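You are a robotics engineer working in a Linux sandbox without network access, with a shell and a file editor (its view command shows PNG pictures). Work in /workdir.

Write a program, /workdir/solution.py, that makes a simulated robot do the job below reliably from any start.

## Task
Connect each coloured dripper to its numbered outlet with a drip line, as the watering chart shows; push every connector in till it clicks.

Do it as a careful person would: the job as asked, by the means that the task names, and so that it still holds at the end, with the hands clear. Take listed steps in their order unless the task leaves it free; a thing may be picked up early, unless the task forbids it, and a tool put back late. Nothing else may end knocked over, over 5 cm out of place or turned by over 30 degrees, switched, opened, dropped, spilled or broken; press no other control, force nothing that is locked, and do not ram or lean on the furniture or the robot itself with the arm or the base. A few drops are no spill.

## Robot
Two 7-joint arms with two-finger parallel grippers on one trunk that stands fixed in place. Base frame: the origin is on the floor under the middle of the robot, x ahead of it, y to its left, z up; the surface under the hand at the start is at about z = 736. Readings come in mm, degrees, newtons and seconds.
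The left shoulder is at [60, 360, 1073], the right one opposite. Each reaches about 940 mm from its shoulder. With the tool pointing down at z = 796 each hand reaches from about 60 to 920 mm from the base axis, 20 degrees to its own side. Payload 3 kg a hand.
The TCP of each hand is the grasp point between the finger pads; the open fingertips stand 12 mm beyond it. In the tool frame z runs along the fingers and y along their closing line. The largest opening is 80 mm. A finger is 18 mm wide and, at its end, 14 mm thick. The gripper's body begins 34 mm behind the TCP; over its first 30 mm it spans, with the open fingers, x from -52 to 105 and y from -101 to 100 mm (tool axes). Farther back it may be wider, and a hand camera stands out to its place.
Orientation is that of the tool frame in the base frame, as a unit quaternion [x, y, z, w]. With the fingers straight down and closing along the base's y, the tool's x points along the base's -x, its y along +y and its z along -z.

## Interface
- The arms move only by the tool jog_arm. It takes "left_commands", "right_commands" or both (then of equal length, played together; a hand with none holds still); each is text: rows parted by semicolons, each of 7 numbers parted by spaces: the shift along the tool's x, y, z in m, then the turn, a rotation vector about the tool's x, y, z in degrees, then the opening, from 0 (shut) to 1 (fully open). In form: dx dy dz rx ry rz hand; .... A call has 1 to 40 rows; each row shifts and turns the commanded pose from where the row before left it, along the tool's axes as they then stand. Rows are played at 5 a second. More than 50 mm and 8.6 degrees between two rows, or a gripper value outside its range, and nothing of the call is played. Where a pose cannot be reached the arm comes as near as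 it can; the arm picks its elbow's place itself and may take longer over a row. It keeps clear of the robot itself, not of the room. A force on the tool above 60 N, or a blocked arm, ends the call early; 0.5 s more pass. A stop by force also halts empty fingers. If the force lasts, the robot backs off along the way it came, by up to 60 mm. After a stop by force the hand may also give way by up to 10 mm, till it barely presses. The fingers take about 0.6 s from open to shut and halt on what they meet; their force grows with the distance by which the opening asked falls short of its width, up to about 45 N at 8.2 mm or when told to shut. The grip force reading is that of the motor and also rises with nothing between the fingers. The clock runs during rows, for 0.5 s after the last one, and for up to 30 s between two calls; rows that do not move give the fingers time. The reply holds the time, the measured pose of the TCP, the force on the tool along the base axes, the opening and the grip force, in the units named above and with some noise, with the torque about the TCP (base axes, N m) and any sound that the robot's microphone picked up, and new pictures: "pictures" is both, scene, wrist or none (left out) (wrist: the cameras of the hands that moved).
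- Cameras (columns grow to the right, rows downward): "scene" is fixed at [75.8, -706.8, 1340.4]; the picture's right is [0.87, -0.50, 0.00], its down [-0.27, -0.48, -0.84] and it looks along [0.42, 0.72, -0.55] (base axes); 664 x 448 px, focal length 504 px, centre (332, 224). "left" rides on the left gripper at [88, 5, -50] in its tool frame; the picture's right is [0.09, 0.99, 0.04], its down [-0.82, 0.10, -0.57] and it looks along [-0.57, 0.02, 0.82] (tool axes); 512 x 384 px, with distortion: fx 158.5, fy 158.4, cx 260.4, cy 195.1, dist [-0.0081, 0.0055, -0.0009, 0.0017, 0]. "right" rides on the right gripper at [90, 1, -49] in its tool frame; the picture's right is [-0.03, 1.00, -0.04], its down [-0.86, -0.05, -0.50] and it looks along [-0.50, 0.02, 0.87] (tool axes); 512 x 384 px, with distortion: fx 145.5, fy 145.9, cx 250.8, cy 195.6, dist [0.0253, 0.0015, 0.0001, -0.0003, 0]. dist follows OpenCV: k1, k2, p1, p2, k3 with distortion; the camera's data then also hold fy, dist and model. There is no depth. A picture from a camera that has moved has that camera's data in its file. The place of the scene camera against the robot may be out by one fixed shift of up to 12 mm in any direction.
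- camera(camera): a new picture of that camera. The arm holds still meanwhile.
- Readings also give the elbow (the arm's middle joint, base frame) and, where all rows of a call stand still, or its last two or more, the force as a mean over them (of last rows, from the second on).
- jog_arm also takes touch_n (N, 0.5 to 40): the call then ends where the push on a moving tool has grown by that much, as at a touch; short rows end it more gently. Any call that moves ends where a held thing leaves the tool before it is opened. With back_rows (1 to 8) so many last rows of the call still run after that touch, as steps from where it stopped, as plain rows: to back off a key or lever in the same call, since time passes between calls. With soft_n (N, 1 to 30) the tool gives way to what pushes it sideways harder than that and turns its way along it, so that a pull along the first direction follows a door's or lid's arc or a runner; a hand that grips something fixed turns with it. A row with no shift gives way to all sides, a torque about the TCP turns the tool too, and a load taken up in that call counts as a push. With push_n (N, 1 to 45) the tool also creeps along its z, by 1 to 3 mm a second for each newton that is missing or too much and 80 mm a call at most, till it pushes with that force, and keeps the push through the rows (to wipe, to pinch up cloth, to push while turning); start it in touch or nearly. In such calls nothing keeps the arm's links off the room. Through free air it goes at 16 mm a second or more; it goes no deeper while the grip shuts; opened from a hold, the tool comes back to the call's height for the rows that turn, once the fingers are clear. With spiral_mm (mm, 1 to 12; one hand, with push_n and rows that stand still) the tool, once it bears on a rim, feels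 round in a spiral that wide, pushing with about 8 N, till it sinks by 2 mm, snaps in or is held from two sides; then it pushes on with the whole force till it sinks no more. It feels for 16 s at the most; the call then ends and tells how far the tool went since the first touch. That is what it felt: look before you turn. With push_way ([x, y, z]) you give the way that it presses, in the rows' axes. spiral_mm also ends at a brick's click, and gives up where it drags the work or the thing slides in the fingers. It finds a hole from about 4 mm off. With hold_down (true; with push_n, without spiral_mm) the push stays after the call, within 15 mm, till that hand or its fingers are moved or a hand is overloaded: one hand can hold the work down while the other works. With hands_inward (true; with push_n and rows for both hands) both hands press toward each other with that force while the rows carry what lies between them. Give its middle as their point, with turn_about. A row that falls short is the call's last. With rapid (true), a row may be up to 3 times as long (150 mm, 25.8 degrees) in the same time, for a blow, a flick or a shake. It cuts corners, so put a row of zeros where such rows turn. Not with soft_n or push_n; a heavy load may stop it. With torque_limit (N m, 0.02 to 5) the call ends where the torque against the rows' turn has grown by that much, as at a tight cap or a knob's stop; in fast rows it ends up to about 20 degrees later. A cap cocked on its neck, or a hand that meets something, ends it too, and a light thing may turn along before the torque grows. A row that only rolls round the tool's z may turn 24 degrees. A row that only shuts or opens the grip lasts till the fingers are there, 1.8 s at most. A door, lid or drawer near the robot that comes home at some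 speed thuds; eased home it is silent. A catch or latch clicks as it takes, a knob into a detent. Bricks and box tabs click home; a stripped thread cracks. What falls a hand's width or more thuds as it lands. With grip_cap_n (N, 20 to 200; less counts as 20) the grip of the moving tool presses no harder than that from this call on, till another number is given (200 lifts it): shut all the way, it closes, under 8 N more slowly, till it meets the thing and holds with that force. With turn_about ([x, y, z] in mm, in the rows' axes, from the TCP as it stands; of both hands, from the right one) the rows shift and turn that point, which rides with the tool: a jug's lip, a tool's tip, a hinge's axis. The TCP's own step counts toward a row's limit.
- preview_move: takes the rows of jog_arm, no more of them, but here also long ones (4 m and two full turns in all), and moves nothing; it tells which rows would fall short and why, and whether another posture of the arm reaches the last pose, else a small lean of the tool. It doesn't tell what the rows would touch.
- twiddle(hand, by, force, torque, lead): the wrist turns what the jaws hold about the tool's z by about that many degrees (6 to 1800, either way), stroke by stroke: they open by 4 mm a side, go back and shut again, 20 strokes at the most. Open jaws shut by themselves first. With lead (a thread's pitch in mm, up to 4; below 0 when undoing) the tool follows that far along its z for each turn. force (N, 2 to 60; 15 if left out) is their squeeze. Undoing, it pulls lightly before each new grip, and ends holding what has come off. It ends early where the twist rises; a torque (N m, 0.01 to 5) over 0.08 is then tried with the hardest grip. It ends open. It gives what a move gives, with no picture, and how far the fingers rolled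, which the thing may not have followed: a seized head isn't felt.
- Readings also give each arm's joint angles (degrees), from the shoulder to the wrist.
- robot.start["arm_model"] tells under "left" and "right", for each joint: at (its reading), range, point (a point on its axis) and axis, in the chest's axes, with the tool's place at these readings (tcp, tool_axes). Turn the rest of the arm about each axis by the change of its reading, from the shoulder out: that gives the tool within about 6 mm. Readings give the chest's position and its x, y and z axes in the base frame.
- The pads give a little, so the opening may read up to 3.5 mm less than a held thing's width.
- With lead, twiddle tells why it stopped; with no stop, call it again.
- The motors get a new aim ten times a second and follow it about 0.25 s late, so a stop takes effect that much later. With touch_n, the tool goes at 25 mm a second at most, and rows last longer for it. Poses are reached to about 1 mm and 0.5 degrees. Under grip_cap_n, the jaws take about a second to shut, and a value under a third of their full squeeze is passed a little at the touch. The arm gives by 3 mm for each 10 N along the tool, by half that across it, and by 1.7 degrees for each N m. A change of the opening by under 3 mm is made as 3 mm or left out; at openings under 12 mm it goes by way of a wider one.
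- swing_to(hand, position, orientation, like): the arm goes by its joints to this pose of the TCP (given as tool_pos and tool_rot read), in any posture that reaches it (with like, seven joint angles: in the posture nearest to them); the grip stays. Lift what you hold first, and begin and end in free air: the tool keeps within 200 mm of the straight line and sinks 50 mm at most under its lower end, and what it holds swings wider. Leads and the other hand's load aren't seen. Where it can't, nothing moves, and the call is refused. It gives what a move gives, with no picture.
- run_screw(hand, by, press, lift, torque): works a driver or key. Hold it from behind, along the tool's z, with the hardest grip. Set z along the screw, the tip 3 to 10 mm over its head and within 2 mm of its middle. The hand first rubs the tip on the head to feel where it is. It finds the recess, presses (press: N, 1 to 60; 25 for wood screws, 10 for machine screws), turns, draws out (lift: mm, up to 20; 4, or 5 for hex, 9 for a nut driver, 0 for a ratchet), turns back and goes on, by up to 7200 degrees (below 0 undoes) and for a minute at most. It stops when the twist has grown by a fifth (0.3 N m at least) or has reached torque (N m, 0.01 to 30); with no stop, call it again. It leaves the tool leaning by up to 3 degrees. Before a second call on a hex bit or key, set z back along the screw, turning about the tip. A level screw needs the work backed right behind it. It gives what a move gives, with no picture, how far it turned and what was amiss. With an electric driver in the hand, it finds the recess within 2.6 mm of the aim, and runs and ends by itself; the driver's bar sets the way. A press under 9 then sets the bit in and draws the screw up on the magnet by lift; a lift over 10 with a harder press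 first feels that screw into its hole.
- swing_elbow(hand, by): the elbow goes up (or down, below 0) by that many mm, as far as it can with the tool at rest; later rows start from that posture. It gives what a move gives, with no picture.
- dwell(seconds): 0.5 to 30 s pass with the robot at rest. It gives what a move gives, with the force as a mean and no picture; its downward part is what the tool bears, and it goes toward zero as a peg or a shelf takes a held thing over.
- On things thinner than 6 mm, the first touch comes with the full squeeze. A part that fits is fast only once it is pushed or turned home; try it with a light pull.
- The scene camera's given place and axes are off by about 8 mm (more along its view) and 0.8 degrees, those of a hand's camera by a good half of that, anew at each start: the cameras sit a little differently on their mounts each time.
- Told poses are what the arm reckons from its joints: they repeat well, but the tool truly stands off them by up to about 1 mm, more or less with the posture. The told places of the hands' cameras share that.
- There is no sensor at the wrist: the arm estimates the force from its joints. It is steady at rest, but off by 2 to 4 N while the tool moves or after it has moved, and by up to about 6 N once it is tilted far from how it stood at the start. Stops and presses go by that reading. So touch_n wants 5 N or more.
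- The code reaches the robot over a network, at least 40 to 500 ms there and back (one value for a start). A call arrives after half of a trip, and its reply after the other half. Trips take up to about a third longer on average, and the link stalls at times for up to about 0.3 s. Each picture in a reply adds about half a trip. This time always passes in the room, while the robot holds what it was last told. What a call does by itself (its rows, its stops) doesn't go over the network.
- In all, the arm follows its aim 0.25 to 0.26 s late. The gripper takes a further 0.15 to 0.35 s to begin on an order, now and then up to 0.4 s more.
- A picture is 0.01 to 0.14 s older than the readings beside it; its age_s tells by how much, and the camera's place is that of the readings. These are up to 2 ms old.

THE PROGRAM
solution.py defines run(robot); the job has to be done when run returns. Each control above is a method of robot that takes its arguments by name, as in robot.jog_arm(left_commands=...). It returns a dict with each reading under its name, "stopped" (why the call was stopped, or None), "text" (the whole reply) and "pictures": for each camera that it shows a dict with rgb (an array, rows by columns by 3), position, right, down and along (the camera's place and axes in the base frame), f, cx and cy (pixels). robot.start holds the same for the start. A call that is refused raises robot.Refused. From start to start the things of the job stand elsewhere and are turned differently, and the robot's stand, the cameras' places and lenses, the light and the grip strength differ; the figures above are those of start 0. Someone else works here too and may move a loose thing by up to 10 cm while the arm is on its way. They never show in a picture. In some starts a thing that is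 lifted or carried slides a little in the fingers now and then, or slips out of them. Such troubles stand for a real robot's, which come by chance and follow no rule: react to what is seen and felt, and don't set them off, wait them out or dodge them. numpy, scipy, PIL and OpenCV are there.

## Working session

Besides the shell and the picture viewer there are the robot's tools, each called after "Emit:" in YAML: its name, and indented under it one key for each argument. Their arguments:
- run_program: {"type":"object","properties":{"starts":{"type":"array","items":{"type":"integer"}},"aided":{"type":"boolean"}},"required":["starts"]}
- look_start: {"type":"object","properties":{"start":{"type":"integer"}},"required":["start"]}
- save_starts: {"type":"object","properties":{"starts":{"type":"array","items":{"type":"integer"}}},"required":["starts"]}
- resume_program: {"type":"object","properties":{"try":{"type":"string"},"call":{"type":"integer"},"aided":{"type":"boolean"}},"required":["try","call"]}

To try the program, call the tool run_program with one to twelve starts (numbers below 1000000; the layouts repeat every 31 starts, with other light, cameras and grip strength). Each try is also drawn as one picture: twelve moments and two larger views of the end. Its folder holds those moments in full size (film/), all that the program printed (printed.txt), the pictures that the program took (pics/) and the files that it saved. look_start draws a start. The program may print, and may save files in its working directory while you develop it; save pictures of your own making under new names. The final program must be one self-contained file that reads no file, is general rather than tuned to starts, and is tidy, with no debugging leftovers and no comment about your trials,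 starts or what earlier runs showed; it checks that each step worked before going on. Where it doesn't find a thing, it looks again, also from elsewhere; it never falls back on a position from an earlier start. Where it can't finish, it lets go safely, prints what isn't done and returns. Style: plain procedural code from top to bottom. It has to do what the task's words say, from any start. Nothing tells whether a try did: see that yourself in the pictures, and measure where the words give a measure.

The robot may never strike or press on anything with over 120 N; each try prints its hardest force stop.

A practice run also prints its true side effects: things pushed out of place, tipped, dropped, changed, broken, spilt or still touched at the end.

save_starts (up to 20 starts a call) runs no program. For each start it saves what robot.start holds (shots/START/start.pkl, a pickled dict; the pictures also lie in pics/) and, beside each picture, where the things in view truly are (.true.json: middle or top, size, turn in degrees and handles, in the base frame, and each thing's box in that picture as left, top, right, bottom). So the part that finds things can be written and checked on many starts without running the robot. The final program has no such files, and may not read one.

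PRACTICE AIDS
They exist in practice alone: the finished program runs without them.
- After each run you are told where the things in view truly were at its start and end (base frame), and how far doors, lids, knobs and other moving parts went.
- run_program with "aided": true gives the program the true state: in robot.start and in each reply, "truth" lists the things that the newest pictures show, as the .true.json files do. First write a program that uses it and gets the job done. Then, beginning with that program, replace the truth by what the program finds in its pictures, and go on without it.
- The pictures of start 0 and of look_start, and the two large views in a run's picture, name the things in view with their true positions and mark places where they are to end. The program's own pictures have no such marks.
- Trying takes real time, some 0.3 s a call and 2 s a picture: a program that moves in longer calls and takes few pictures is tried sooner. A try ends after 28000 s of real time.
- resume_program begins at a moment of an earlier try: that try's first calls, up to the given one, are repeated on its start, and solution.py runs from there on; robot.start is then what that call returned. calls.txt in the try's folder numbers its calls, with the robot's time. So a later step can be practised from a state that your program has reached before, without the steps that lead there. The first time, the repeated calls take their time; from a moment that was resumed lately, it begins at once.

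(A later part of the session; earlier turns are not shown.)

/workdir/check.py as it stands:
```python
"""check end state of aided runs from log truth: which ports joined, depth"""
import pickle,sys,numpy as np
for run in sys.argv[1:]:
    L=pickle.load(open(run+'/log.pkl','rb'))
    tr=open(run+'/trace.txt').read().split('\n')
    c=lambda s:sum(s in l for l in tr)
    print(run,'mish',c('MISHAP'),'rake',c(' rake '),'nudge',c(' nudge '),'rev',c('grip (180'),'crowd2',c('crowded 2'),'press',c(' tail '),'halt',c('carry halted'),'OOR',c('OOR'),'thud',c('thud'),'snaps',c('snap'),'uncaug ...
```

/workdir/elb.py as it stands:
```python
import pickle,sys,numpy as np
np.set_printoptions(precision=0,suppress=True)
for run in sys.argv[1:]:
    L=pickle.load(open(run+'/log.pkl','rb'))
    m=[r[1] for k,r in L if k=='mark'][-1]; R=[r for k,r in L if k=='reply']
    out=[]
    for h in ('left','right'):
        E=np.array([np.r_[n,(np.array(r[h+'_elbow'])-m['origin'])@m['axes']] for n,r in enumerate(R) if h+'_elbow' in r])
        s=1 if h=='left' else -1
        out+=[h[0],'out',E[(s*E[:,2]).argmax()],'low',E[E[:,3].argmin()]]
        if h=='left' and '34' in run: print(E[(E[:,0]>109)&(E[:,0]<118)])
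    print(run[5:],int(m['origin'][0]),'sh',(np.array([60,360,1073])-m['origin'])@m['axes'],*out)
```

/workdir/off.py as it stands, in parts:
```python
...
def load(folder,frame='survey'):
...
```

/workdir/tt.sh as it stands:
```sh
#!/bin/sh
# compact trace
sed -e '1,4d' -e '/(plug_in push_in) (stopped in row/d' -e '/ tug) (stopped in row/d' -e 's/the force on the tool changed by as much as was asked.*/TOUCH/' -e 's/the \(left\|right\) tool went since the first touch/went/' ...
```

Emit:
run_program:
  starts: [31,75,45,46,48,49,50,122]
  aided: true

```text
start 31: the program ran to its end; ended at 1223 s after 502 calls; force stops 0; side effects: none; picture: runs/022_start31/film.png
truly, at the start (base frame, mm): drip line middle [352.0, 43.0, 737.0]; line connector middle [342.0, 297.0, 744.0], turned -14.0 degrees; line connector middle [393.0, -215.0, 744.0], turned 170.0 degrees; drip line middle [433.0, -87.0, 738.0]; line connector middle [383.0, 171.0, 744.0], turned -4.0 degrees; line connector middle [391.0, -328.0, 744.0], turned 139.0 degrees; drip line middle [549.0, -66.0, 739.0]; line connector middle [568.0, 202.0, 744.0], turned -2.0 degrees; line connector middle [538.0, -336.0, 744.0], turned 178.0 degrees; drip line middle [496.0, -152.0, 740.0]; line connector middle [455.0, 100.0, 744.0], turned 34.0 degrees; line connector middle [486.0, -415.0, 744.0], turned -164.0 degrees; drip line middle [529.0, 1.0, 742.0]; line connector middle [504.0, 248.0, 744.0], turned 34.0 degrees; line connector middle [498.0, -249.0, 744.0], turned -8.0 degrees; potted aster middle [711.0, -221.0, 838.0], turned -29.0 degrees
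truly, at the end (base frame, mm): drip line middle [475.0, 168.0, 752.0]; line connector middle [588.0, 348.0, 776.0], turned -89.0 degrees; line connector middle [590.0, 3.0, 776.0], turned -93.0 degrees; drip line middle [471.0, 78.0, 753.0]; line connector middle [588.0, 248.0, 776.0], turned -89.0 degrees; line connector middle [590.0, -77.0, 776.0], turned -95.0 degrees; drip line middle [465.0, -182.0, 754.0]; line connector middle [592.0, -322.0, 776.0], turned -97.0 degrees; line connector middle [590.0, -37.0, 776.0], turned -91.0 degrees; drip line middle [461.0, 15.0, 752.0]; line connector middle [589.0, 148.0, 776.0], turned -88.0 degrees; line connector middle [591.0, -117.0, 776.0], turned -94.0 degrees; drip line middle [465.0, -96.0, 753.0]; line connector middle [591.0, -222.0, 776.0], turned 89.0 degrees; line connector middle [589.0, 43.0, 776.0], turned 92.0 degrees; potted aster middle [702.0, 357.0, 823.0], turned -100.0 degrees
All five drippers are connected.

start 75: the program ran to its end; ended at 1570 s after 629 calls; force stops 0; side effects: none; picture: runs/022_start75/film.png
truly, at the start (base frame, mm): drip line middle [356.0, 192.0, 738.0]; line connector middle [368.0, 462.0, 744.0], turned -3.0 degrees; line connector middle [326.0, -76.0, 744.0], turned 170.0 degrees; drip line middle [334.0, 46.0, 739.0]; line connector middle [338.0, 311.0, 744.0], turned 162.0 degrees; line connector middle [368.0, -220.0, 744.0], turned 3.0 degrees; drip line middle [397.0, 88.0, 738.0]; line connector middle [404.0, 349.0, 744.0], turned -17.0 degrees; line connector middle [499.0, -150.0, 744.0], turned -142.0 degrees; drip line middle [550.0, -75.0, 739.0]; line connector middle [498.0, 187.0, 744.0], turned 17.0 degrees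; line connector middle [663.0, -311.0, 744.0], turned -125.0 degrees; drip line middle [485.0, 41.0, 738.0]; line connector middle [426.0, 305.0, 744.0], turned 13.0 degrees; line connector middle [539.0, -224.0, 744.0], turned -169.0 degrees; potted aster middle [615.0, 442.0, 823.0], turned -47.0 degrees
truly, at the end (base frame, mm): drip line middle [462.0, -131.0, 754.0]; line connector middle [610.0, -246.0, 776.0], turned 102.0 degrees; line connector middle [561.0, 34.0, 776.0], turned -82.0 degrees; drip line middle [415.0, 213.0, 751.0]; line connector middle [494.0, 413.0, 776.0], turned -77.0 degrees; line connector middle [554.0, 74.0, 776.0], turned 105.0 degrees; drip line middle [445.0, -46.0, 753.0]; line connector middle [592.0, -148.0, 776.0], turned 103.0 degrees; line connector middle [547.0, 113.0, 776.0], turned -96.0 degrees; drip line middle [423.0, 132.0, 752.0]; line connector middle [512.0, 315.0, 776.0], turned -78.0 degrees; line connector middle [567.0, -5.0, 776.0], turned -87.0 degrees; drip line middle [427.0, 55.0, 752.0]; line connector middle [529.0, 217.0, 776.0], turned -79.0 degrees; line connector middle [575.0, -45.0, 776.0], turned -85.0 degrees; baby pumpkin middle [575.0, -704.0, 756.0], turned -80.0 degrees
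All five drippers are connected.

start 45: the program ran to its end; ended at 1397 s after 576 calls; force stops 0; side effects: none; picture: runs/022_start45/film.png
truly, at the start (base frame, mm): drip line middle [481.0, 28.0, 739.0]; line connector middle [483.0, 293.0, 744.0], turned 9.0 degrees; line connector middle [402.0, -226.0, 744.0], turned 154.0 degrees; drip line middle [490.0, -86.0, 741.0]; line connector middle [519.0, 182.0, 745.0], turned -30.0 degrees; line connector middle [441.0, -348.0, 744.0], turned 157.0 degrees; drip line middle [539.0, 82.0, 740.0]; line connector middle [590.0, 347.0, 744.0], turned 170.0 degrees; line connector middle [444.0, -167.0, 745.0], turned -44.0 degrees; drip line middle [564.0, -46.0, 739.0]; line connector middle [628.0, 212.0, 744.0], turned -33.0 degrees; line connector middle [494.0, -307.0, 744.0], turned 165.0 degrees; drip line middle [649.0, -11.0, 739.0]; line connector middle [680.0, 257.0, 744.0], turned 2.0 degrees; line connector middle [600.0, -276.0, 744.0], turned 176.0 degrees; potted aster middle [759.0, -252.0, 838.0], turned -55.0 degrees
truly, at the end (base frame, mm): drip line middle [592.0, 172.0, 752.0]; line connector middle [677.0, -15.0, 776.0], turned -103.0 degrees; drip line middle [522.0, -178.0, 755.0]; line connector middle [623.0, -336.0, 777.0], turned 107.0 degrees; line connector middle [669.0, -54.0, 776.0], turned -98.0 degrees; drip line middle [551.0, 11.0, 753.0]; line connector middle [700.0, 128.0, 776.0], turned -98.0 degrees; line connector middle [657.0, -133.0, 776.0], turned 83.0 degrees; drip line middle [573.0, 77.0, 754.0]; line connector middle [717.0, 227.0, 776.0], turned -99.0 degrees; line connector middle [663.0, -94.0, 776.0], turned -101.0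 degrees; drip line middle [535.0, -87.0, 754.0]; line connector middle [640.0, -237.0, 776.0], turned 77.0 degrees; line connector middle [683.0, 25.0, 776.0], turned -105.0 degrees; baby pumpkin middle [439.0, -756.0, 755.0], turned -99.0 degrees; potted aster middle [858.0, 314.0, 823.0], turned -139.0 degrees
truly, parts that move: card punnet left inner wall turns from 90 (shut) to 0 (open) degrees: -0 at the start, -0 to -0 on the way, -0 at the end; card punnet left wall top turns from 90 (shut) to 0 (open) degrees: -0 at the start, -0 to -0 on the way, -0 at the end; card punnet left outer wall turns from 90 (shut) to 0 (open) degrees: 0 at the start, 0 to 0 on the way, 0 at the end
All five drippers are connected.

start 46: the program ran to its end; ended at 1272 s after 522 calls; force stops 0; side effects: none; picture: runs/022_start46/film.png
truly, at the start (base frame, mm): drip line middle [387.0, 194.0, 739.0]; line connector middle [456.0, 447.0, 743.0], turned 3.0 degrees; line connector middle [334.0, -60.0, 743.0], turned -172.0 degrees; drip line middle [387.0, 148.0, 738.0]; line connector middle [398.0, 417.0, 743.0], turned -6.0 degrees; line connector middle [413.0, -120.0, 743.0], turned -173.0 degrees; drip line middle [489.0, 211.0, 738.0]; line connector middle [470.0, 475.0, 743.0], turned -4.0 degrees; line connector middle [433.0, -35.0, 743.0], turned 142.0 degrees; drip line middle [529.0, 84.0, 738.0]; line connector middle [533.0, 352.0, 743.0], turned -19.0 degrees; line connector middle [468.0, -167.0, 743.0], turned 144.0 degrees; drip line middle [550.0, 153.0, 738.0]; line connector middle [534.0, 419.0, 743.0], turned -3.0 degrees; line connector middle [559.0, -116.0, 743.0], turned -176.0 degrees; potted aster middle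 [651.0, 449.0, 822.0], turned -130.0 degrees
truly, at the end (base frame, mm): drip line middle [440.0, 165.0, 752.0]; line connector middle [552.0, 340.0, 775.0], turned -87.0 degrees; line connector middle [562.0, 15.0, 775.0], turned -94.0 degrees; drip line middle [433.0, 90.0, 752.0]; line connector middle [555.0, 240.0, 775.0], turned -88.0 degrees; line connector middle [563.0, -25.0, 775.0], turned 97.0 degrees; drip line middle [439.0, -95.0, 753.0]; line connector middle [570.0, -230.0, 776.0], turned 98.0 degrees; line connector middle [560.0, 55.0, 775.0], turned 94.0 degrees; drip line middle [442.0, 257.0, 750.0]; line connector middle [549.0, 440.0, 775.0], turned -87.0 degrees; line connector middle [560.0, 95.0, 775.0], turned -91.0 degrees; drip line middle [436.0, -10.0, 752.0]; line connector middle [567.0, -130.0, 775.0], turned -86.0 degrees; line connector middle [558.0, 135.0, 775.0], turned -94.0 degrees; potted aster middle [651.0, 449.0, 822.0], turned -130.0 degrees
All five drippers are connected.

start 48: the program ran to its end; ended at 1328 s after 562 calls; force stops 0; side effects: none; picture: runs/022_start48/film.png
truly, at the start (base frame, mm): drip line middle [355.0, 68.0, 749.0]; line connector middle [474.0, 296.0, 755.0], turned -58.0 degrees; line connector middle [334.0, -195.0, 755.0], turned -161.0 degrees; drip line middle [444.0, -89.0, 749.0]; line connector middle [448.0, 174.0, 755.0], turned -10.0 degrees; line connector middle [356.0, -334.0, 755.0], turned 145.0 degrees; drip line middle [561.0, -41.0, 750.0]; line connector middle [526.0, 220.0, 755.0], turned -152.0 degrees; line connector middle [536.0, -309.0, 755.0], turned -7.0 degrees; drip line middle [551.0, -116.0, 751.0]; line connector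 middle [540.0, 136.0, 755.0], turned 18.0 degrees; line connector middle [423.0, -334.0, 755.0], turned 133.0 degrees; drip line middle [561.0, 55.0, 749.0]; line connector middle [623.0, 318.0, 755.0], turned -13.0 degrees; line connector middle [494.0, -208.0, 755.0], turned 166.0 degrees; potted aster middle [718.0, 203.0, 835.0], turned -112.0 degrees
truly, at the end (base frame, mm): drip line middle [460.0, -15.0, 763.0]; line connector middle [602.0, 113.0, 786.0], turned -95.0 degrees; line connector middle [573.0, -150.0, 787.0], turned -100.0 degrees; drip line middle [492.0, 148.0, 763.0]; line connector middle [625.0, 312.0, 787.0], turned -95.0 degrees; line connector middle [587.0, -31.0, 787.0], turned -100.0 degrees; drip line middle [441.0, -202.0, 764.0]; line connector middle [551.0, -354.0, 787.0], turned 81.0 degrees; line connector middle [582.0, -71.0, 787.0], turned -99.0 degrees; drip line middle [449.0, -113.0, 765.0]; line connector middle [562.0, -255.0, 787.0], turned -96.0 degrees; line connector middle [591.0, 9.0, 786.0], turned -97.0 degrees; drip line middle [477.0, 58.0, 763.0]; line connector middle [614.0, 213.0, 787.0], turned -95.0 degrees; line connector middle [578.0, -110.0, 787.0], turned -99.0 degrees; potted aster middle [738.0, 311.0, 834.0], turned -86.0 degrees
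All five drippers are connected.

start 49: the program ran to its end; ended at 1557 s after 656 calls; force stops 0; side effects: none; picture: runs/022_start49/film.png
truly, at the start (base frame, mm): drip line middle [404.0, 21.0, 735.0]; line connector middle [430.0, 287.0, 739.0], turned -12.0 degrees; line connector middle [454.0, -236.0, 743.0], turned -157.0 degrees; drip line middle [424.0, -119.0, 735.0]; line connector middle [368.0, 135.0, 739.0], turned 6.0 degrees; line connector middle [366.0, -357.0, 739.0], turned 153.0 degrees; drip line middle [384.0, -73.0, 734.0]; line connector middle [426.0, 193.0, 739.0], turned -4.0 degrees; line connector middle [327.0, -336.0, 739.0], turned 174.0 degrees; drip line middle [488.0, -170.0, 734.0]; line connector middle [478.0, 96.0, 739.0], turned 4.0 degrees; line connector middle [408.0, -408.0, 739.0], turned 132.0 degrees; drip line middle [546.0, -75.0, 734.0]; line connector middle [614.0, 182.0, 739.0], turned -7.0 degrees; line connector middle [536.0, -337.0, 739.0], turned -168.0 degrees; potted aster middle [728.0, 272.0, 818.0], turned -81.0 degrees
truly, at the end (base frame, mm): drip line middle [440.0, -141.0, 748.0]; line connector middle [551.0, -284.0, 771.0], turned 82.0 degrees; line connector middle [584.0, -20.0, 771.0], turned -124.0 degrees; drip line middle [472.0, 36.0, 747.0]; line connector middle [611.0, 183.0, 771.0], turned -97.0 degrees; line connector middle [570.0, -140.0, 771.0], turned -98.0 degrees; drip line middle [488.0, 123.0, 746.0]; line connector middle [623.0, 282.0, 771.0], turned -96.0 degrees; line connector middle [579.0, -60.0, 771.0], turned -100.0 degrees; drip line middle [453.0, -42.0, 747.0]; line connector middle [598.0, 84.0, 771.0], turned -96.0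 degrees; line connector middle [564.0, -180.0, 771.0], turned 106.0 degrees; drip line middle [431.0, -229.0, 749.0]; line connector middle [538.0, -383.0, 771.0], turned 105.0 degrees; line connector middle [573.0, -100.0, 771.0], turned -96.0 degrees; potted aster middle [728.0, 272.0, 818.0], turned -81.0 degrees
All five drippers are connected.

start 50: the program ran to its end; ended at 1540 s after 628 calls; force stops 0; side effects: none; picture: runs/022_start50/film.png
truly, at the start (base frame, mm): drip line middle [305.0, 144.0, 737.0]; line connector middle [273.0, 407.0, 742.0], turned -10.0 degrees; line connector middle [372.0, -116.0, 742.0], turned -171.0 degrees; drip line middle [388.0, 1.0, 737.0]; line connector middle [343.0, 268.0, 742.0], turned 10.0 degrees; line connector middle [426.0, -266.0, 742.0], turned -172.0 degrees; drip line middle [389.0, 219.0, 737.0]; line connector middle [305.0, 467.0, 742.0], turned 41.0 degrees; line connector middle [423.0, -47.0, 742.0], turned -170.0 degrees; drip line middle [433.0, 40.0, 737.0]; line connector middle [418.0, 309.0, 742.0], turned -172.0 degrees; line connector middle [432.0, -229.0, 743.0], turned 4.0 degrees; drip line middle [483.0, 128.0, 737.0]; line connector middle [479.0, 394.0, 742.0], turned 24.0 degrees; line connector middle [522.0, -132.0, 742.0], turned -153.0 degrees; potted aster middle [572.0, 492.0, 821.0], turned -44.0 degrees
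truly, at the end (base frame, mm): drip line middle [397.0, 272.0, 750.0]; line connector middle [474.0, 469.0, 774.0], turned -78.0 degrees; line connector middle [540.0, 130.0, 774.0], turned -85.0 degrees; drip line middle [408.0, 185.0, 751.0]; line connector middle [491.0, 371.0, 774.0], turned -78.0 degrees; line connector middle [556.0, 52.0, 774.0], turned -80.0 degrees; drip line middle [413.0, 112.0, 751.0]; line connector middle [512.0, 273.0, 774.0], turned -78.0 degrees; line connector middle [564.0, 13.0, 774.0], turned -80.0 degrees; drip line middle [433.0, 15.0, 752.0]; line connector middle [584.0, -90.0, 774.0], turned 100.0 degrees; line connector middle [532.0, 170.0, 774.0], turned -85.0 degrees; drip line middle [453.0, -77.0, 754.0]; line connector middle [603.0, -188.0, 775.0], turned -95.0 degrees; line connector middle [548.0, 91.0, 774.0], turned -77.0 degrees; potted aster middle [572.0, 492.0, 821.0], turned -44.0 degrees
All five drippers are connected.

start 122: the program ran to its end; ended at 1445 s after 632 calls; force stops 0; side effects: none; picture: runs/022_start122/film.png
truly, at the start (base frame, mm): drip line middle [372.0, 133.0, 747.0]; line connector middle [456.0, 388.0, 752.0], turned -26.0 degrees; line connector middle [323.0, -133.0, 752.0], turned 172.0 degrees; drip line middle [508.0, -141.0, 748.0]; line connector middle [583.0, 113.0, 753.0], turned -7.0 degrees; line connector middle [376.0, -375.0, 753.0], turned 151.0 degrees; drip line middle [596.0, 144.0, 747.0]; line connector middle [629.0, 412.0, 753.0], turned -5.0 degrees; line connector middle [555.0, -124.0, 752.0], turned 169.0 degrees; drip line middle [492.0, -101.0, 748.0]; line connector middle [529.0, 159.0, 752.0], turned -28.0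 degrees; line connector middle [504.0, -370.0, 752.0], turned -179.0 degrees; drip line middle [485.0, 92.0, 750.0]; line connector middle [612.0, 314.0, 753.0], turned 171.0 degrees; line connector middle [275.0, -46.0, 721.0], turned -76.0 degrees; potted aster middle [645.0, -264.0, 847.0], turned -106.0 degrees
truly, at the end (base frame, mm): drip line middle [462.0, 9.0, 766.0]; line connector middle [616.0, 117.0, 785.0], turned -101.0 degrees; line connector middle [563.0, -142.0, 784.0], turned -106.0 degrees; drip line middle [509.0, 161.0, 760.0]; line connector middle [656.0, 313.0, 784.0], turned -100.0 degrees; line connector middle [587.0, -25.0, 784.0], turned -102.0 degrees; drip line middle [491.0, 52.0, 765.0]; line connector middle [635.0, 215.0, 784.0], turned -97.0 degrees; line connector middle [571.0, -103.0, 784.0], turned 86.0 degrees; drip line middle [441.0, -99.0, 764.0]; line connector middle [542.0, -246.0, 784.0], turned 60.0 degrees; line connector middle [594.0, 14.0, 784.0], turned -105.0 degrees; drip line middle [299.0, 9.0, 580.0]; line connector middle [421.0, -14.0, 753.0], turned 80.0 degrees; line connector middle [281.0, 14.0, 317.0], turned -22.0 degrees; potted aster middle [767.0, 296.0, 832.0], turned -170.0 degrees
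white: a connector is out of reach
green: the fingers did not get down beside the connector
green: the fingers did not get down beside the connector
green: no loose line can be taken
green: no loose line can be taken
green: no loose line can be taken
Cannot go on: debug: too many mishaps
Not connected: green
```

```bash
cd /workdir; python3 check.py runs/022*; python3 elb.py runs/022*; ./tt.sh runs/022_start122 200 | grep -v "in hand\| tilt \|pushed\|shut\|seen in\|parked"
```

```text
runs/022_start122 mish 6 rake 5 nudge 0 rev 0 crowd2 5 press 0 halt 0 OOR 1 thud 0 snaps 8 uncaught 0  t1444.7 real 2106.91 cpu 48.10 pics 220
runs/022_start31 mish 0 rake 1 nudge 0 rev 0 crowd2 2 press 0 halt 0 OOR 0 thud 0 snaps 10 uncaught 0  t1222.7 real 1880.63 cpu 33.75 pics 153
runs/022_start45 mish 0 rake 2 nudge 1 rev 1 crowd2 3 press 0 halt 0 OOR 0 thud 0 snaps 10 uncaught 0  t1397.1 real 2108.09 cpu 46.50 pics 177
runs/022_start46 mish 0 rake 2 nudge 0 rev 1 crowd2 1 press 1 halt 0 OOR 0 thud 0 snaps 10 uncaught 0  t1271.8 real 1997.44 cpu 42.04 pics 158
runs/022_start48 mish 0 rake 4 nudge 0 rev 1 crowd2 2 press 0 halt 0 OOR 0 thud 0 snaps 10 uncaught 0  t1327.9 real 2054.12 cpu 41.99 pics 176
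runs/022_start49 mish 0 rake 4 nudge 0 rev 1 crowd2 3 press 3 halt 0 OOR 0 thud 0 snaps 10 uncaught 0  t1556.5 real 2369.54 cpu 48.36 pics 192
runs/022_start50 mish 0 rake 2 nudge 0 rev 2 crowd2 1 press 4 halt 0 OOR 9 thud 0 snaps 10 uncaught 0  t1539.8 real 2354.65 cpu 53.19 pics 175
runs/022_start75 mish 0 rake 3 nudge 0 rev 1 crowd2 4 press 2 halt 0 OOR 0 thud 0 snaps 10 uncaught 0  t1569.5 real 2357.52 cpu 46.78 pics 189
022_start122 589 sh [-604.  312.  328.] l out [   9. -411.  358.  587.] low [  99. -580.   15.  461.] r out [ 381. -482. -654.  524.] low [  48. -427.  -87.  434.]
022_start31 601 sh [-539.  398.  337.] l out [  17. -524.  408.  663.] low [ 251. -553.   88.  436.] r out [ 207. -492. -477.  620.] low [ 130. -507.  -16.  445.]
022_start45 681 sh [-681.  309.  336.] l out [   9. -454.  367.  564.] low [ 313. -604.   -8.  360.] r out [ 245. -498. -541.  624.] low [  56. -649.  -99.  421.]
022_start46 572 sh [-503.  320.  338.] l out [ 126. -469.  368.  659.] low [ 271. -476.    0.  400.] r out [ 306. -508. -586.  606.] low [ 302. -228. -476.  452.]
022_start48 594 sh [-578.  372.  326.] l out [   9. -392.  378.  594.] low [ 315. -562.   69.  446.] r out [  71. -583. -585.  529.] low [ 366. -478.  -28.  403.]
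022_start49 586 sh [-580.  391.  342.] l out [ 211. -372.  406.  592.] low [ 344. -590.   78.  435.] r out [ 197. -558. -575.  538.] low [  38. -441.  -10.  418.]
022_start50 559 sh [-439.  358.  338.] l out [ 388. -475.  467.  644.] low [  78. -597.  104.  471.] r out [ 548. -712. -488.  601.] low [ 452. -320. -211.  486.]
022_start75 571 sh [-448.  407.  337.] l out [ 375. -463.  489.  652.] low [ 349. -566.  120.  441.] r out [ 432. -734. -463.  571.] low [  35. -316. -181.  499.]
#32 t64.0 survey right ([-248 -118 7 -85 89] [-23 -62 7 -90 90] [ -25 -313 8 -77 89] [-148 -345 7 -107 89])
#32 t64.0 rake right [-23.2 -62.4 7.3] -90.15 at -16.14 3.49 room 1.50
#35 t74.5 down [ 0.2 -0.1 -0.5] [-1.7 0.6 1.4]
#45 t91.3 survey right ([-249 -117 7 -86 89] [ -22 -313 7 -76 89] [-62 -63 8 -86 91] [-146 -345 7 -111 88])
#45 t91.3 rake right [ -22. -312.7 7.4] -76.27 at -16.18 -275.80 room 6.00
#48 t102.9 down [-0.1 -0.6 -0.1] [-1.1 0.2 0.9]
#58 t120.7 survey right ([-249 -117 7 -86 88] [-62 -63 8 -86 91] [-146 -346 7 -112 89] [ -67 -319 7 -88 88])
#58 t120.7 ===== red
#63 t129.6 survey right ([-249 -117 7 -86 89] [-62 -63 8 -85 91] [ -67 -318 7 -88 89] [-146 -346 7 -112 89])
#63 t129.6 ranked ((-259 (0 19) False -117) (-405 None False -62) (-339 None False -318) (-96 (0 19) False -345))
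#66 t139.6 grasp right [-145.8 -345.9 7.5 -112.3 -2.1 90.1] crowded 0 grip (0 19) (TRUE [ 0.1 -1.1 0.5])
#69 t145.6 down [ 0.3 0.2 -0. ] [0.2 0.6 0.8] [ 81. 42. -57. 156. 61. 29. 90.]
#73 t154.5 spot [-201. -51.8 4. ] room 45.00 worth 43.20
#87 t215.1 laid right [ 112. 7. -140. 163. 30. 14. -4.]
#92 t222.5 survey left ([-248 -117 8 -88 89] [-207 -53 8 93 88] [-62 -63 8 -87 89] [-292 -41 6 30 66])
#92 t222.5 ranked ((-2075 (0 19) False -116) (-102 (0 19) False -53))
#95 t231.7 grasp left [-207.3 -53.4 7.6 91.7 -1.4 91.6] crowded 0 grip (0 19) (TRUE [0.1 0.1 0.3])
#98 t238.0 down [ 0.1 -0.1 0.1] [1.1 2.2 1.6] [110. 56. -53. 114. 43. 51. 112.]
#104 t254.7 tug left True 499.41 ([ 0.7 -3.1 1. ] [-1.7 3.3 0.1])
#124 t299.3 .. (plug_in push) (went: [5.3, -1.1, 0.1] heard: snap stopped in row 14 (left hand): it sank and bears again, or is held from two sides
#141 t331.2 .. (plug_in push) (went: [8.8, -2.0, -0.4] heard: snap stopped in row 14 (right hand): it sank and bears again, or is held from two sides
#149 t346.9 ===== yellow
#154 t355.1 survey right ([-249 -117 7 -86 89] [-63 -63 8 -88 90] [ -71 -319 8 -80 90])
#154 t355.1 ranked ((-239 (0 19) False -117) (-55 None False -62) (-189 None False -319))
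#154 t355.1 rake right [-62.6 -62.7 7.5] -88.25 at -48.73 -24.89 room 9.00
#157 t364.5 down [ 0.4 -0.8 0.1] [-1.5 0.1 0.5]
#167 t382.3 survey right ([-249 -117 7 -85 89] [-133 -63 8 -93 91] [ -69 -312 7 -73 89])
#167 t382.3 ranked ((-239 (0 19) False -117) (174 (0 19) False -63) (-187 None False -311))
#170 t392.6 grasp right [-132.3 -64. 7.8 -93. -3. 92. ] crowded 2 grip (0 19) (TRUE [ 0.9 -0.4 0.2])
#173 t398.6 down [-0. 0.3 0.4] [ 1.1 0.7 -0.4] [100. 53. -57. 129. 52. 48. 109.]
#175 t402.6 spot [-201. -190.2 4. ] room 45.00 worth 33.33
#186 t428.6 survey right ([-249 -117 7 -85 88] [-204 -192 8 -94 88] [ -70 -312 7 -72 89])
#186 t428.6 ranked ((-239 (0 19) False -117) (162 (0 19) False -191) (-187 None False -311))
#189 t440.6 grasp right [-204.2 -192.3 7.6 -92. -2.8 91.2] crowded 0 grip (0 19) (TRUE [-0.1 -1.2 -0.6])
#192 t446.5 down [ 0.6 -0.3 -0.1] [ 1.3 -0.3 1.3] [-75. -39. 124. 154. 55. 30. 101.]
#196 t456.0 spot [-213. 7.4 4. ] room 36.67 worth 33.67
#210 t513.4 laid right [ 11. -11. -42. 165. -17. 20. 38.]
#215 t519.9 survey left ([-113 171 8 17 90] [-248 -117 8 -89 89] [-221 -1 8 93 90])
#215 t519.9 ranked ((-292 (0 19) False -1))
#218 t527.8 grasp left [-221.1 -1.3 7.8 92.6 -1.1 91.3] crowded 0 grip (0 19) (TRUE [-0.7 0.2 0.2])
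#221 t533.8 down [ 0.3 0.4 -0.4] [1.8 2.7 1.1] [112. 53. -54. 124. 45. 47. 108.]
#227 t551.0 tug left True 497.15 ([ 2.4 -2.5 1.9] [-2.4 4.2 -0.6])
#243 t586.0 .. (plug_in push) (went: [7.6, -1.3, 0.5] heard: snap stopped in row 14 (left hand): it sank and bears again, or is held from two sides
#261 t620.6 .. (plug_in push) (went: [5.8, -1.2, 0.1] heard: snap stopped in row 14 (right hand): it sank and bears again, or is held from two sides
#269 t635.7 ===== blue
#274 t644.0 survey right ([-249 -117 7 -85 89] [ -72 -313 7 -72 89])
#274 t644.0 ranked ((-29 (0 19) False -117) (-178 None False -313))
#277 t654.3 grasp right [-248.4 -117.5 7.8 -86.2 -2.2 91.6] crowded 0 grip (0 19) (TRUE [ 0.4 -1.2 0.2])
#280 t660.3 down [ 0.2 -0.8 -0.7] [ 0.1 1.5 -0.5] [131. 63. -66. 147. 73. 55. 98.]
#284 t672.5 spot [-200. -49. 4.] room 45.00 worth 43.25
#298 t729.4 laid right [ 16. -8. -53. 164. -9. 11. 24.]
#303 t736.2 survey left ([-205 -53 8 88 88])
#303 t736.2 ranked ((-148 (0 19) False -53))
#306 t743.6 grasp left [-205.3 -52.7 7.7 85.8 -1.5 92.1] crowded 0 grip (0 19) (TRUE [ 0.1 -0.2 0.3])
#309 t749.7 down [-0.4 -0. 0.1] [1.9 2.1 1.3] [108. 53. -50. 115. 38. 47. 110.]
#315 t765.7 tug left True 497.05 ([ 1.9 -2.4 0.7] [-0.3 3.8 0. ])
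#323 t794.0 .. (plug_in push) (went: [8.9, -1.6, 0.4] heard: snap stopped in row 14 (left hand): it sank and bears again, or is held from two sides
#338 t825.4 .. (plug_in push) (went: [8.3, -2.0, 0.5] heard: snap stopped in row 14 (right hand): it sank and bears again, or is held from two sides
#346 t839.6 ===== white
#351 t849.9 survey right ([ -71 -313 7 -72 89] [-135 150 8 23 82])
#351 t849.9 ranked ((-151 None False -312) (-336 (0 19) False 150))
#351 t849.9 rake right [ -70.6 -312.8 7.1] -71.69 at -63.45 -276.41 room 9.00
#354 t859.6 down [ 0.1 -0.7 -0.5] [-2.1 0.5 0.7]
#364 t876.8 survey right ([-135 -323 8 -89 89] [-135 149 9 23 81])
#364 t876.8 ranked ((105 (0 19) False -322) (-336 (0 19) False 149))
#367 t886.3 grasp right [-134.5 -322.8 7.5 -88. -2.7 90.8] crowded 0 grip (0 19) (TRUE [ 0.5 -1.3 0.4])
#370 t892.1 down [-0.1 0.2 -0.5] [0.2 1.7 0.4] [-117. -27. 138. 160. 26. 9. 96.]
#374 t900.2 spot [-200. -290.7 4. ] room 45.00 worth 43.25
#388 t960.6 laid right [-93. -14. 139. 126. -28. 32. 48.]
#393 t975.6 .. (plug_in push) (went: [7.4, -1.6, 0.1] heard: snap stopped in row 14 (right hand): it sank and bears again, or is held from two sides
#401 t990.5 survey right ([-197 -311 8 -76 89])
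#401 t990.5 ranked ((-622 (0 19) False -311))
#404 t997.9 .. (take grasp) (right hand OOR: row 10 (row 10: joint 3, 4, 7 at its end (1 is at the shoulder); short by 4.0 mm and)
#404 t997.9 MISHAP white a connector is out of reach
#411 t1017.5 unwound right [ 1. -35. 2. 144. 1. 71. 14.]
#414 t1025.2 survey right ([-197 -311 8 -77 89])
#414 t1025.2 ranked ((-160 (0 19) False -311))
#417 t1036.1 grasp right [-196.9 -311.1 7.5 -75.1 -3.5 89. ] crowded 0 grip (0 19) (TRUE [ 0.4 -1.2 0.5])
#420 t1042.2 down [-0.1 -0.8 0.3] [0.1 1.5 1.1] [-68. -56. 120. 163. 92. 37. 50.]
#426 t1060.7 tug right True 496.43 ([1.6 2.4 0.8] [ 0.4 4.7 -0.7])
#432 t1079.6 .. (plug_in push) (went: [8.3, -1.9, -0.1] heard: snap stopped in row 14 (right hand): it sank and bears again, or is held from two sides
#442 t1101.6 unwound right [ 1. -35. 2. 144. 1. 71. 14.]
#443 t1104.2 ===== green
#448 t1112.4 survey right ([-170 60 8 -25 86])
#448 t1112.4 ranked ((66 (0 19) False 60))
#451 t1119.4 grasp right [-169.3 60.1 7.8 -24.3 -2.1 87.6] crowded 2 grip (0 19) (TRUE [ 0.5 -0.6 0.2])
#454 t1125.5 down [-0.2 -0.1 0.4] [-0.5 0.9 1.2] [ 69. 34. -20. 128. -18. 20. 105.]
#456 t1129.5 spot [-201. -196.7 4. ] room 45.00 worth 18.46
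#457 t1133.5 .. (set_aside lower_and_release) (stopped in row 6 (right hand): TOUCH
#468 t1153.1 survey right ([-169 15 14 -10 90])
#468 t1153.1 ranked ((55 (0 19) False 15))
#471 t1161.9 grasp right [-168. 15.2 15.3 -10.6 7.8 92.2] crowded 2 grip (0 19) (TRUE [ 1. -0.1 -0.3])
#474 t1167.8 down [ 0.3 -0. 0.7] [-1.5 0.3 0.8] [ 91. 36. -42. 139. -22. 8. 100.]
#476 t1171.6 spot [-201. -211.4 4. ] room 45.00 worth 19.79
#477 t1175.7 .. (set_aside lower_and_release) (stopped in row 3 (right hand): TOUCH
#479 t1179.7 .. (set_aside lower_and_release) (stopped in row 11 (right hand): TOUCH
#488 t1195.0 survey right ([-167 12 8 -2 82])
#488 t1195.0 ranked ((-95 (0 19) False 11))
#491 t1203.2 grasp right [-166.9 11.9 8.2 -1. -3.8 86.5] crowded 2 grip (0 19) (TRUE [ 1.5 0.5 -0.2])
#494 t1209.4 .. (take grasp) (stopped in row 6 (right hand): TOUCH
#494 t1209.4 down [0.7 1.5 4.6] [1.2 1. 2.5] [ 79. 32. -28. 140. 11. 5. 56.]
#494 t1209.4 MISHAP green the fingers did not get down beside the connector
#504 t1228.0 survey right ([-168 18 7 4 81])
#504 t1228.0 ranked ((-244 (0 19) False 18))
#507 t1234.5 grasp right [-167.7 18.2 7.8 2.7 -1.4 87.9] crowded 2 grip (0 19) (TRUE [ 1.1 0. -0.8])
#510 t1240.6 down [0.2 0.2 2.2] [-0.2 0.8 5.4] [ 59. 29. -17. 136. -48. 8. 100.]
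#510 t1240.6 MISHAP green the fingers did not get down beside the connector
#520 t1258.4 survey right ([-170 19 7 5 81])
#520 t1258.4 ranked ((-424 None False 18))
#520 t1258.4 rake right [-169.6 18.6 7.5] 5.31 at -180.54 16.89 room 9.00
#522 t1264.4 .. (rake touch_down) (stopped in row 10 (right hand): TOUCH
#522 t1264.4 down [-0.4 0.5 14.6] [0. 1.9 1.4]
#523 t1266.5 .. (take rake) (stopped in row 7 (right hand): TOUCH
#532 t1281.1 survey right ([-177 18 7 2 80])
#532 t1281.1 ranked ()
#544 t1297.9 survey left ([-176 18 7 0 84])
#544 t1297.9 ranked ()
#557 t1318.0 survey right ([-176 17 8 1 80])
#557 t1318.0 ranked ()
#562 t1327.4 MISHAP green no loose line can be taken
#567 t1335.5 survey right ([-177 17 8 2 80])
#567 t1335.5 ranked ()
#579 t1356.0 survey left ([-176 18 7 0 84])
#579 t1356.0 ranked ()
#592 t1376.0 survey right ([-177 17 8 2 80])
#592 t1376.0 ranked ()
#597 t1385.7 MISHAP green no loose line can be taken
#602 t1393.7 survey right ([-177 17 8 3 80])
#602 t1393.7 ranked ()
#614 t1413.9 survey left ([-176 18 7 -1 84])
#614 t1413.9 ranked ()
#627 t1435.0 survey right ([-177 17 8 2 81])
#627 t1435.0 ranked ()
#632 t1444.7 MISHAP green no loose line can be taken
#632 t1444.7 real 2106.91 cpu 48.10 pics 220
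```

View /workdir/runs/022_start122/film.png

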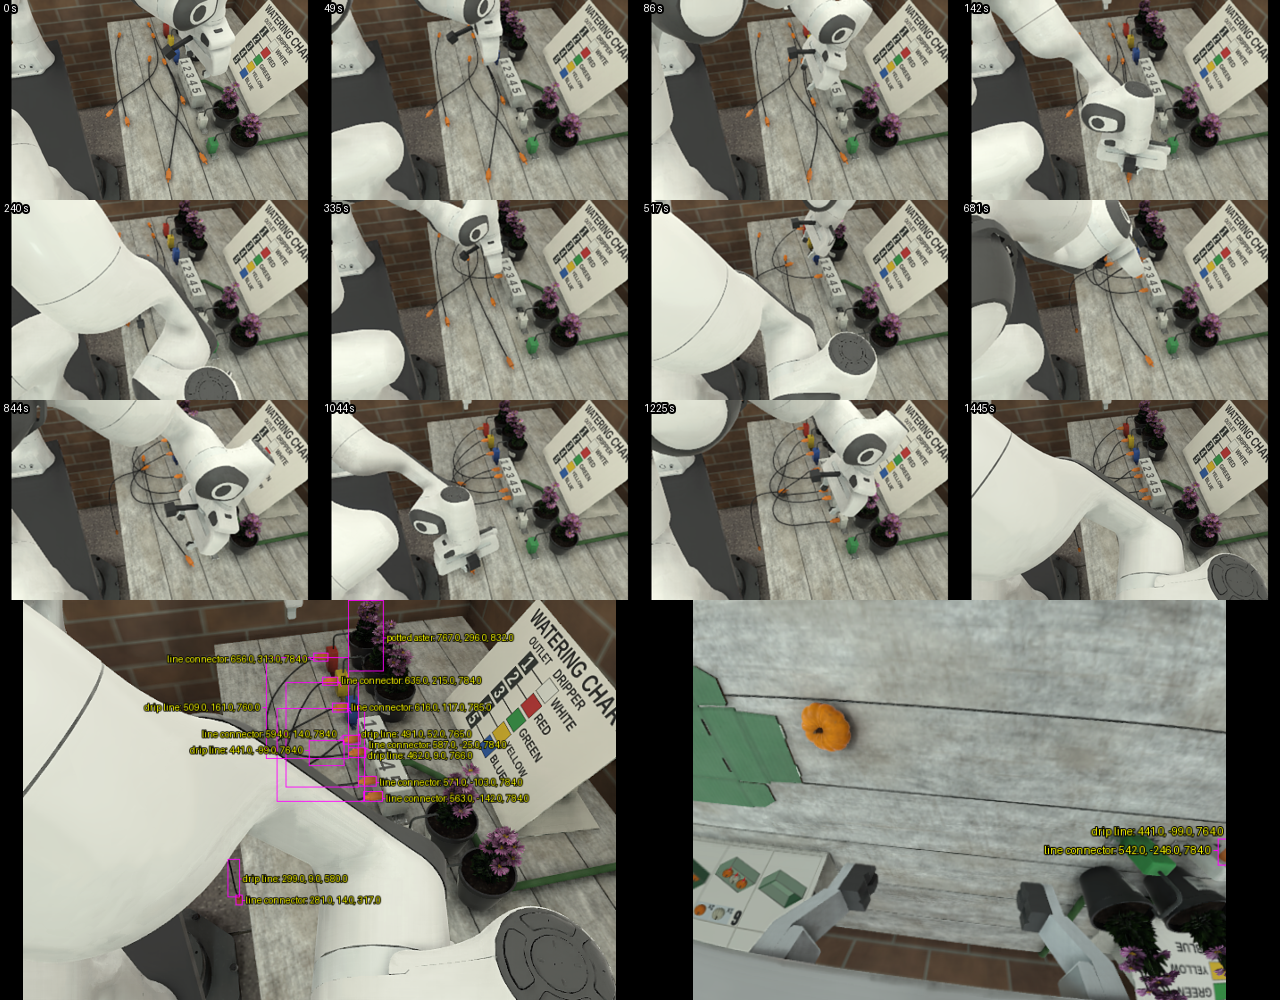

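```bash
cd /workdir && python3 - <<'E'
import json,glob,os,numpy as np
for s in sorted(map(int,os.listdir('shots'))):
    C={}
    for f in glob.glob(f'shots/{s}/pics/*.true.json'):
        d=json.load(open(f))
        things=d if isinstance(d,list) else d.get('things',d)
        for t in things:
            if t['name']=='line connector':
                c=t.get('centre') or t.get('middle'); C[tuple(np.round(c))]=1
    z=np.array([c[2] for c in C])
    print(s,len(C),'low',[c for c in C if c[2]<np.median(z)-2],'high',[c for c in C if c[2]>np.median(z)+6])
E
ls runs/018_start91; ./tt.sh runs/018_start91 200 | grep survey | head -5
```

```text
0 10 low [] high []
1 10 low [] high []
2 10 low [] high []
3 10 low [] high []
4 10 low [] high []
5 9 low [] high []
6 10 low [] high []
7 10 low [] high []
8 10 low [] high []
9 10 low [] high []
10 10 low [] high []
11 10 low [] high []
12 10 low [] high []
13 10 low [] high []
14 10 low [] high []
15 10 low [] high []
16 10 low [] high []
18 10 low [] high []
19 10 low [] high []
20 10 low [] high [(np.float64(587.0), np.float64(-98.0), np.float64(798.0))]
21 10 low [] high []
22 10 low [] high []
23 10 low [] high []
24 10 low [] high []
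25 10 low [] high []
26 10 low [] high []
27 10 low [] high []
28 10 low [] high []
29 10 low [(np.float64(279.0), np.float64(-46.0), np.float64(732.0))] high []
30 10 low [] high []
31 10 low [] high []
32 10 low [] high []
48 10 low [] high []
51 10 low [] high [(np.float64(594.0), np.float64(-95.0), np.float64(791.0))]
62 10 low [] high []
82 9 low [] high [(np.float64(589.0), np.float64(-94.0), np.float64(797.0))]
1000 10 low [] high []
5000 10 low [] high []
calls.txt
film
film.png
log.pkl
pics
printed.txt
solution.py
trace.txt
#31 t60.5 survey right ([-240 -116 7 -80 90] [-22 -63 7 -89 90] [ -49 -316 7 -86 89] [-140 -348 7 -103 90])
#44 t86.6 survey right ([-241 -116 6 -79 90] [ -46 -317 8 -83 89] [-64 -64 7 -92 91] [-140 -349 7 -113 90])
#57 t116.3 survey right ([-240 -116 7 -79 91] [-64 -64 7 -92 91] [ -87 -321 7 -88 89] [-140 -350 7 -113 89])
#62 t125.2 survey right ([-240 -116 7 -79 90] [ -87 -321 7 -88 89] [-64 -63 7 -92 91] [-140 -350 7 -113 90])
#88 t214.8 survey left ([-241 -117 7 -81 89] [-202 -34 7 94 88] [-64 -64 8 -91 83])
```

```bash
cd /workdir && cat showlog.py; cat mont.py; python3 - <<'E'
import pickle,numpy as np
np.set_printoptions(precision=0,suppress=True,linewidth=250)
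for run in ('022_start122','018_start91'):
    L=pickle.load(open('runs/'+run+'/log.pkl','rb'))
    log=[r for k,r in L if k=='reply']
    m=[r[1] for k,r in L if k=='mark'][-1]
    O,A=m['origin'],m['axes']
    for n,r in enumerate(log):
        if r['pictures'] and r.get('truth') and (n<3 or n in (30,31,32,91,92,153,154,214,215,273)):
            print(n,[((np.array(t['centre'])-O)@A).round().astype(int).tolist() for t in r['truth'] if t['name']=='line connector'])
E
```

```text
# usage: showlog.py folder first last [scale]  -> wrist pictures between calls
import sys,pickle,cv2,numpy as np
from mont import mont
log=[r for k,r in pickle.load(open(sys.argv[1]+'/log.pkl','rb')) if k=='reply']
sel=[]
for a in sys.argv[2].split(','):
    a=a.split('-'); sel+=range(int(a[0]),int(a[-1])+1)
sc=float(sys.argv[3]) if len(sys.argv)>3 else 0.75
ims=[]
for n in sel:
    for c,p in log[n]['pictures'].items():
        im=cv2.imdecode(p['rgb'],1)[...,::-1]
        if c!='scene': im=im[::-1,::-1]
        im=cv2.resize(np.ascontiguousarray(im),None,fx=sc,fy=sc,interpolation=cv2.INTER_AREA if sc<1 else cv2.INTER_CUBIC)
        im=np.clip(im*(125/np.median(im)),0,255).astype(np.uint8)
        cv2.putText(im,f'{n} {c}',(4,14),0,0.5,(0,255,255),1); ims.append(im)
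mont(ims,min(len(ims),int(1540/(512*sc))))
import cv2,numpy as np,sys,glob
def mont(ims,cols,out='v/b.png'):
    ims=list(ims)
    H=max(i.shape[0] for i in ims);W=max(i.shape[1] for i in ims)
    ims=[cv2.copyMakeBorder(i if i.ndim==3 else cv2.cvtColor(i,cv2.COLOR_GRAY2BGR),0,H-i.shape[0],0,W-i.shape[1],cv2.BORDER_CONSTANT) for i in ims]
    while len(ims)%cols: ims.append(ims[0]*0)
    cv2.imwrite(out,np.vstack([np.hstack(ims[i:i+cols]) for i in range(0,len(ims),cols)]))
if __name__=='__main__':
    cols=int(sys.argv[1]); sc=float(sys.argv[2]); ims=[]
    for f in sys.argv[3:]:
        im=cv2.imread(f)
        if 'scene' not in f and 'film' not in f: im=im[::-1,::-1]
        im=cv2.resize(im,None,fx=sc,fy=sc,interpolation=cv2.INTER_CUBIC if sc>1 else cv2.INTER_AREA)
        cv2.putText(im,f.split('/')[-1][:-4],(4,14),0,0.5,(0,255,255),1)
        ims.append(im)
    mont(ims,cols)
0 [[-221, 418, 7], [-248, -119, 7], [-42, 174, 8], [-148, -345, 8], [-56, 476, 8], [-22, -64, 7], [-104, 208, 7], [-24, -315, 7], [-53, 377, 8], [-312, -43, -24]]
1 [[-221, 418, 7], [-248, -119, 7], [-42, 174, 8], [-148, -345, 8], [-56, 476, 8], [-22, -64, 7], [-104, 208, 7], [-24, -315, 7], [-53, 377, 8], [-312, -43, -24]]
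2 [[-221, 418, 7], [-248, -119, 7], [-42, 174, 8], [-148, -345, 8], [-56, 476, 8], [-22, -64, 7], [-104, 208, 7], [-24, -315, 7], [-53, 377, 8], [-312, -43, -24]]
30 [[-221, 418, 7], [-248, -119, 7], [-42, 174, 8], [-148, -345, 8], [-56, 476, 8], [-22, -64, 7], [-104, 208, 7], [-24, -315, 7], [-53, 377, 8], [-312, -43, -24]]
31 [[-221, 418, 7], [-248, -119, 7], [-42, 174, 8], [-148, -345, 8], [-56, 476, 8], [-22, -64, 7], [-104, 208, 7], [-24, -315, 7], [-53, 377, 8], [-312, -43, -24]]
32 [[-221, 418, 7], [-248, -119, 7], [-42, 174, 8], [-148, -345, 8], [-56, 476, 8], [-22, -64, 7], [-104, 208, 7], [-24, -315, 7], [-53, 377, 8], [-312, -43, -24]]
91 [[-221, 418, 7], [-248, -119, 7], [-207, -53, 8], [-96, -541, 126], [-55, 474, 8], [-62, -64, 8], [-110, 216, 8], [-70, -320, 8], [-53, 377, 8], [-312, -43, -26]]
92 [[-221, 418, 7], [-248, -119, 7], [-207, -53, 8], [-95, -541, 126], [-55, 474, 8], [-62, -64, 8], [-110, 216, 8], [-70, -320, 8], [-53, 377, 8], [-312, -43, -26]]
153 [[-221, 418, 7], [-248, -119, 7], [-10, 385, 40], [-11, 40, 40], [-55, 474, 8], [-62, -64, 8], [-110, 216, 8], [-70, -320, 8], [-53, 377, 8], [-312, -43, -26]]
154 [[-221, 418, 7], [-248, -119, 7], [-10, 385, 40], [-11, 40, 40], [-55, 474, 8], [-62, -64, 8], [-110, 216, 8], [-70, -320, 8], [-53, 377, 8], [-312, -43, -26]]
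214 [[-221, 418, 7], [-248, -119, 8], [-10, 385, 39], [-11, 40, 40], [-221, -1, 8], [-106, -484, 122], [-122, 216, 8], [-71, -314, 8], [-113, 170, 8], [-316, 92, -354]]
215 [[-221, 418, 7], [-248, -119, 8], [-10, 385, 39], [-11, 40, 40], [-221, -1, 8], [-106, -484, 122], [-122, 216, 8], [-71, -314, 8], [-113, 170, 8], [-316, 92, -354]]
273 [[-221, 418, 7], [-248, -119, 8], [-10, 385, 39], [-11, 40, 39], [-11, 284, 40], [-11, -40, 40], [-122, 216, 8], [-71, -314, 8], [-113, 170, 8], [-316, 92, -354]]
0 [[-219, 418, 6], [-241, -117, 6], [-26, 174, 7], [-140, -348, 6], [-57, 476, 6], [-23, -64, 6], [-102, 209, 6], [-49, -317, 6], [-54, 378, 7], [-317, -33, -36]]
1 [[-219, 418, 6], [-241, -117, 6], [-26, 174, 7], [-140, -348, 6], [-57, 476, 6], [-23, -64, 6], [-102, 209, 6], [-49, -317, 6], [-54, 378, 7], [-317, -33, -36]]
2 [[-219, 418, 6], [-241, -117, 6], [-26, 174, 7], [-140, -348, 6], [-57, 476, 6], [-23, -64, 6], [-102, 209, 6], [-49, -317, 6], [-54, 378, 7], [-317, -33, -36]]
30 [[-219, 418, 6], [-241, -117, 6], [-26, 174, 7], [-140, -348, 6], [-57, 476, 6], [-23, -64, 6], [-102, 209, 6], [-49, -317, 6], [-54, 378, 7], [-317, -33, -36]]
31 [[-219, 418, 6], [-241, -117, 6], [-26, 174, 7], [-140, -348, 6], [-57, 476, 6], [-23, -64, 6], [-102, 209, 6], [-49, -317, 6], [-54, 378, 7], [-317, -33, -36]]
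91 [[-219, 418, 6], [-241, -117, 6], [-201, -34, 7], [-94, -523, 126], [-53, 474, 7], [-63, -65, 7], [-114, 216, 7], [-83, -317, 7], [-52, 378, 7], [-317, -33, -41]]
153 [[-219, 418, 6], [-241, -117, 6], [-10, 385, 39], [-11, 40, 39], [-49, 464, 7], [-140, -64, 7], [-107, 216, 7], [-78, -317, 7], [-50, 375, 7], [-320, -30, -51]]
154 [[-219, 418, 6], [-241, -117, 6], [-10, 385, 39], [-11, 40, 39], [-49, 464, 7], [-140, -64, 7], [-107, 216, 7], [-50, 375, 7], [-320, -30, -51]]
```

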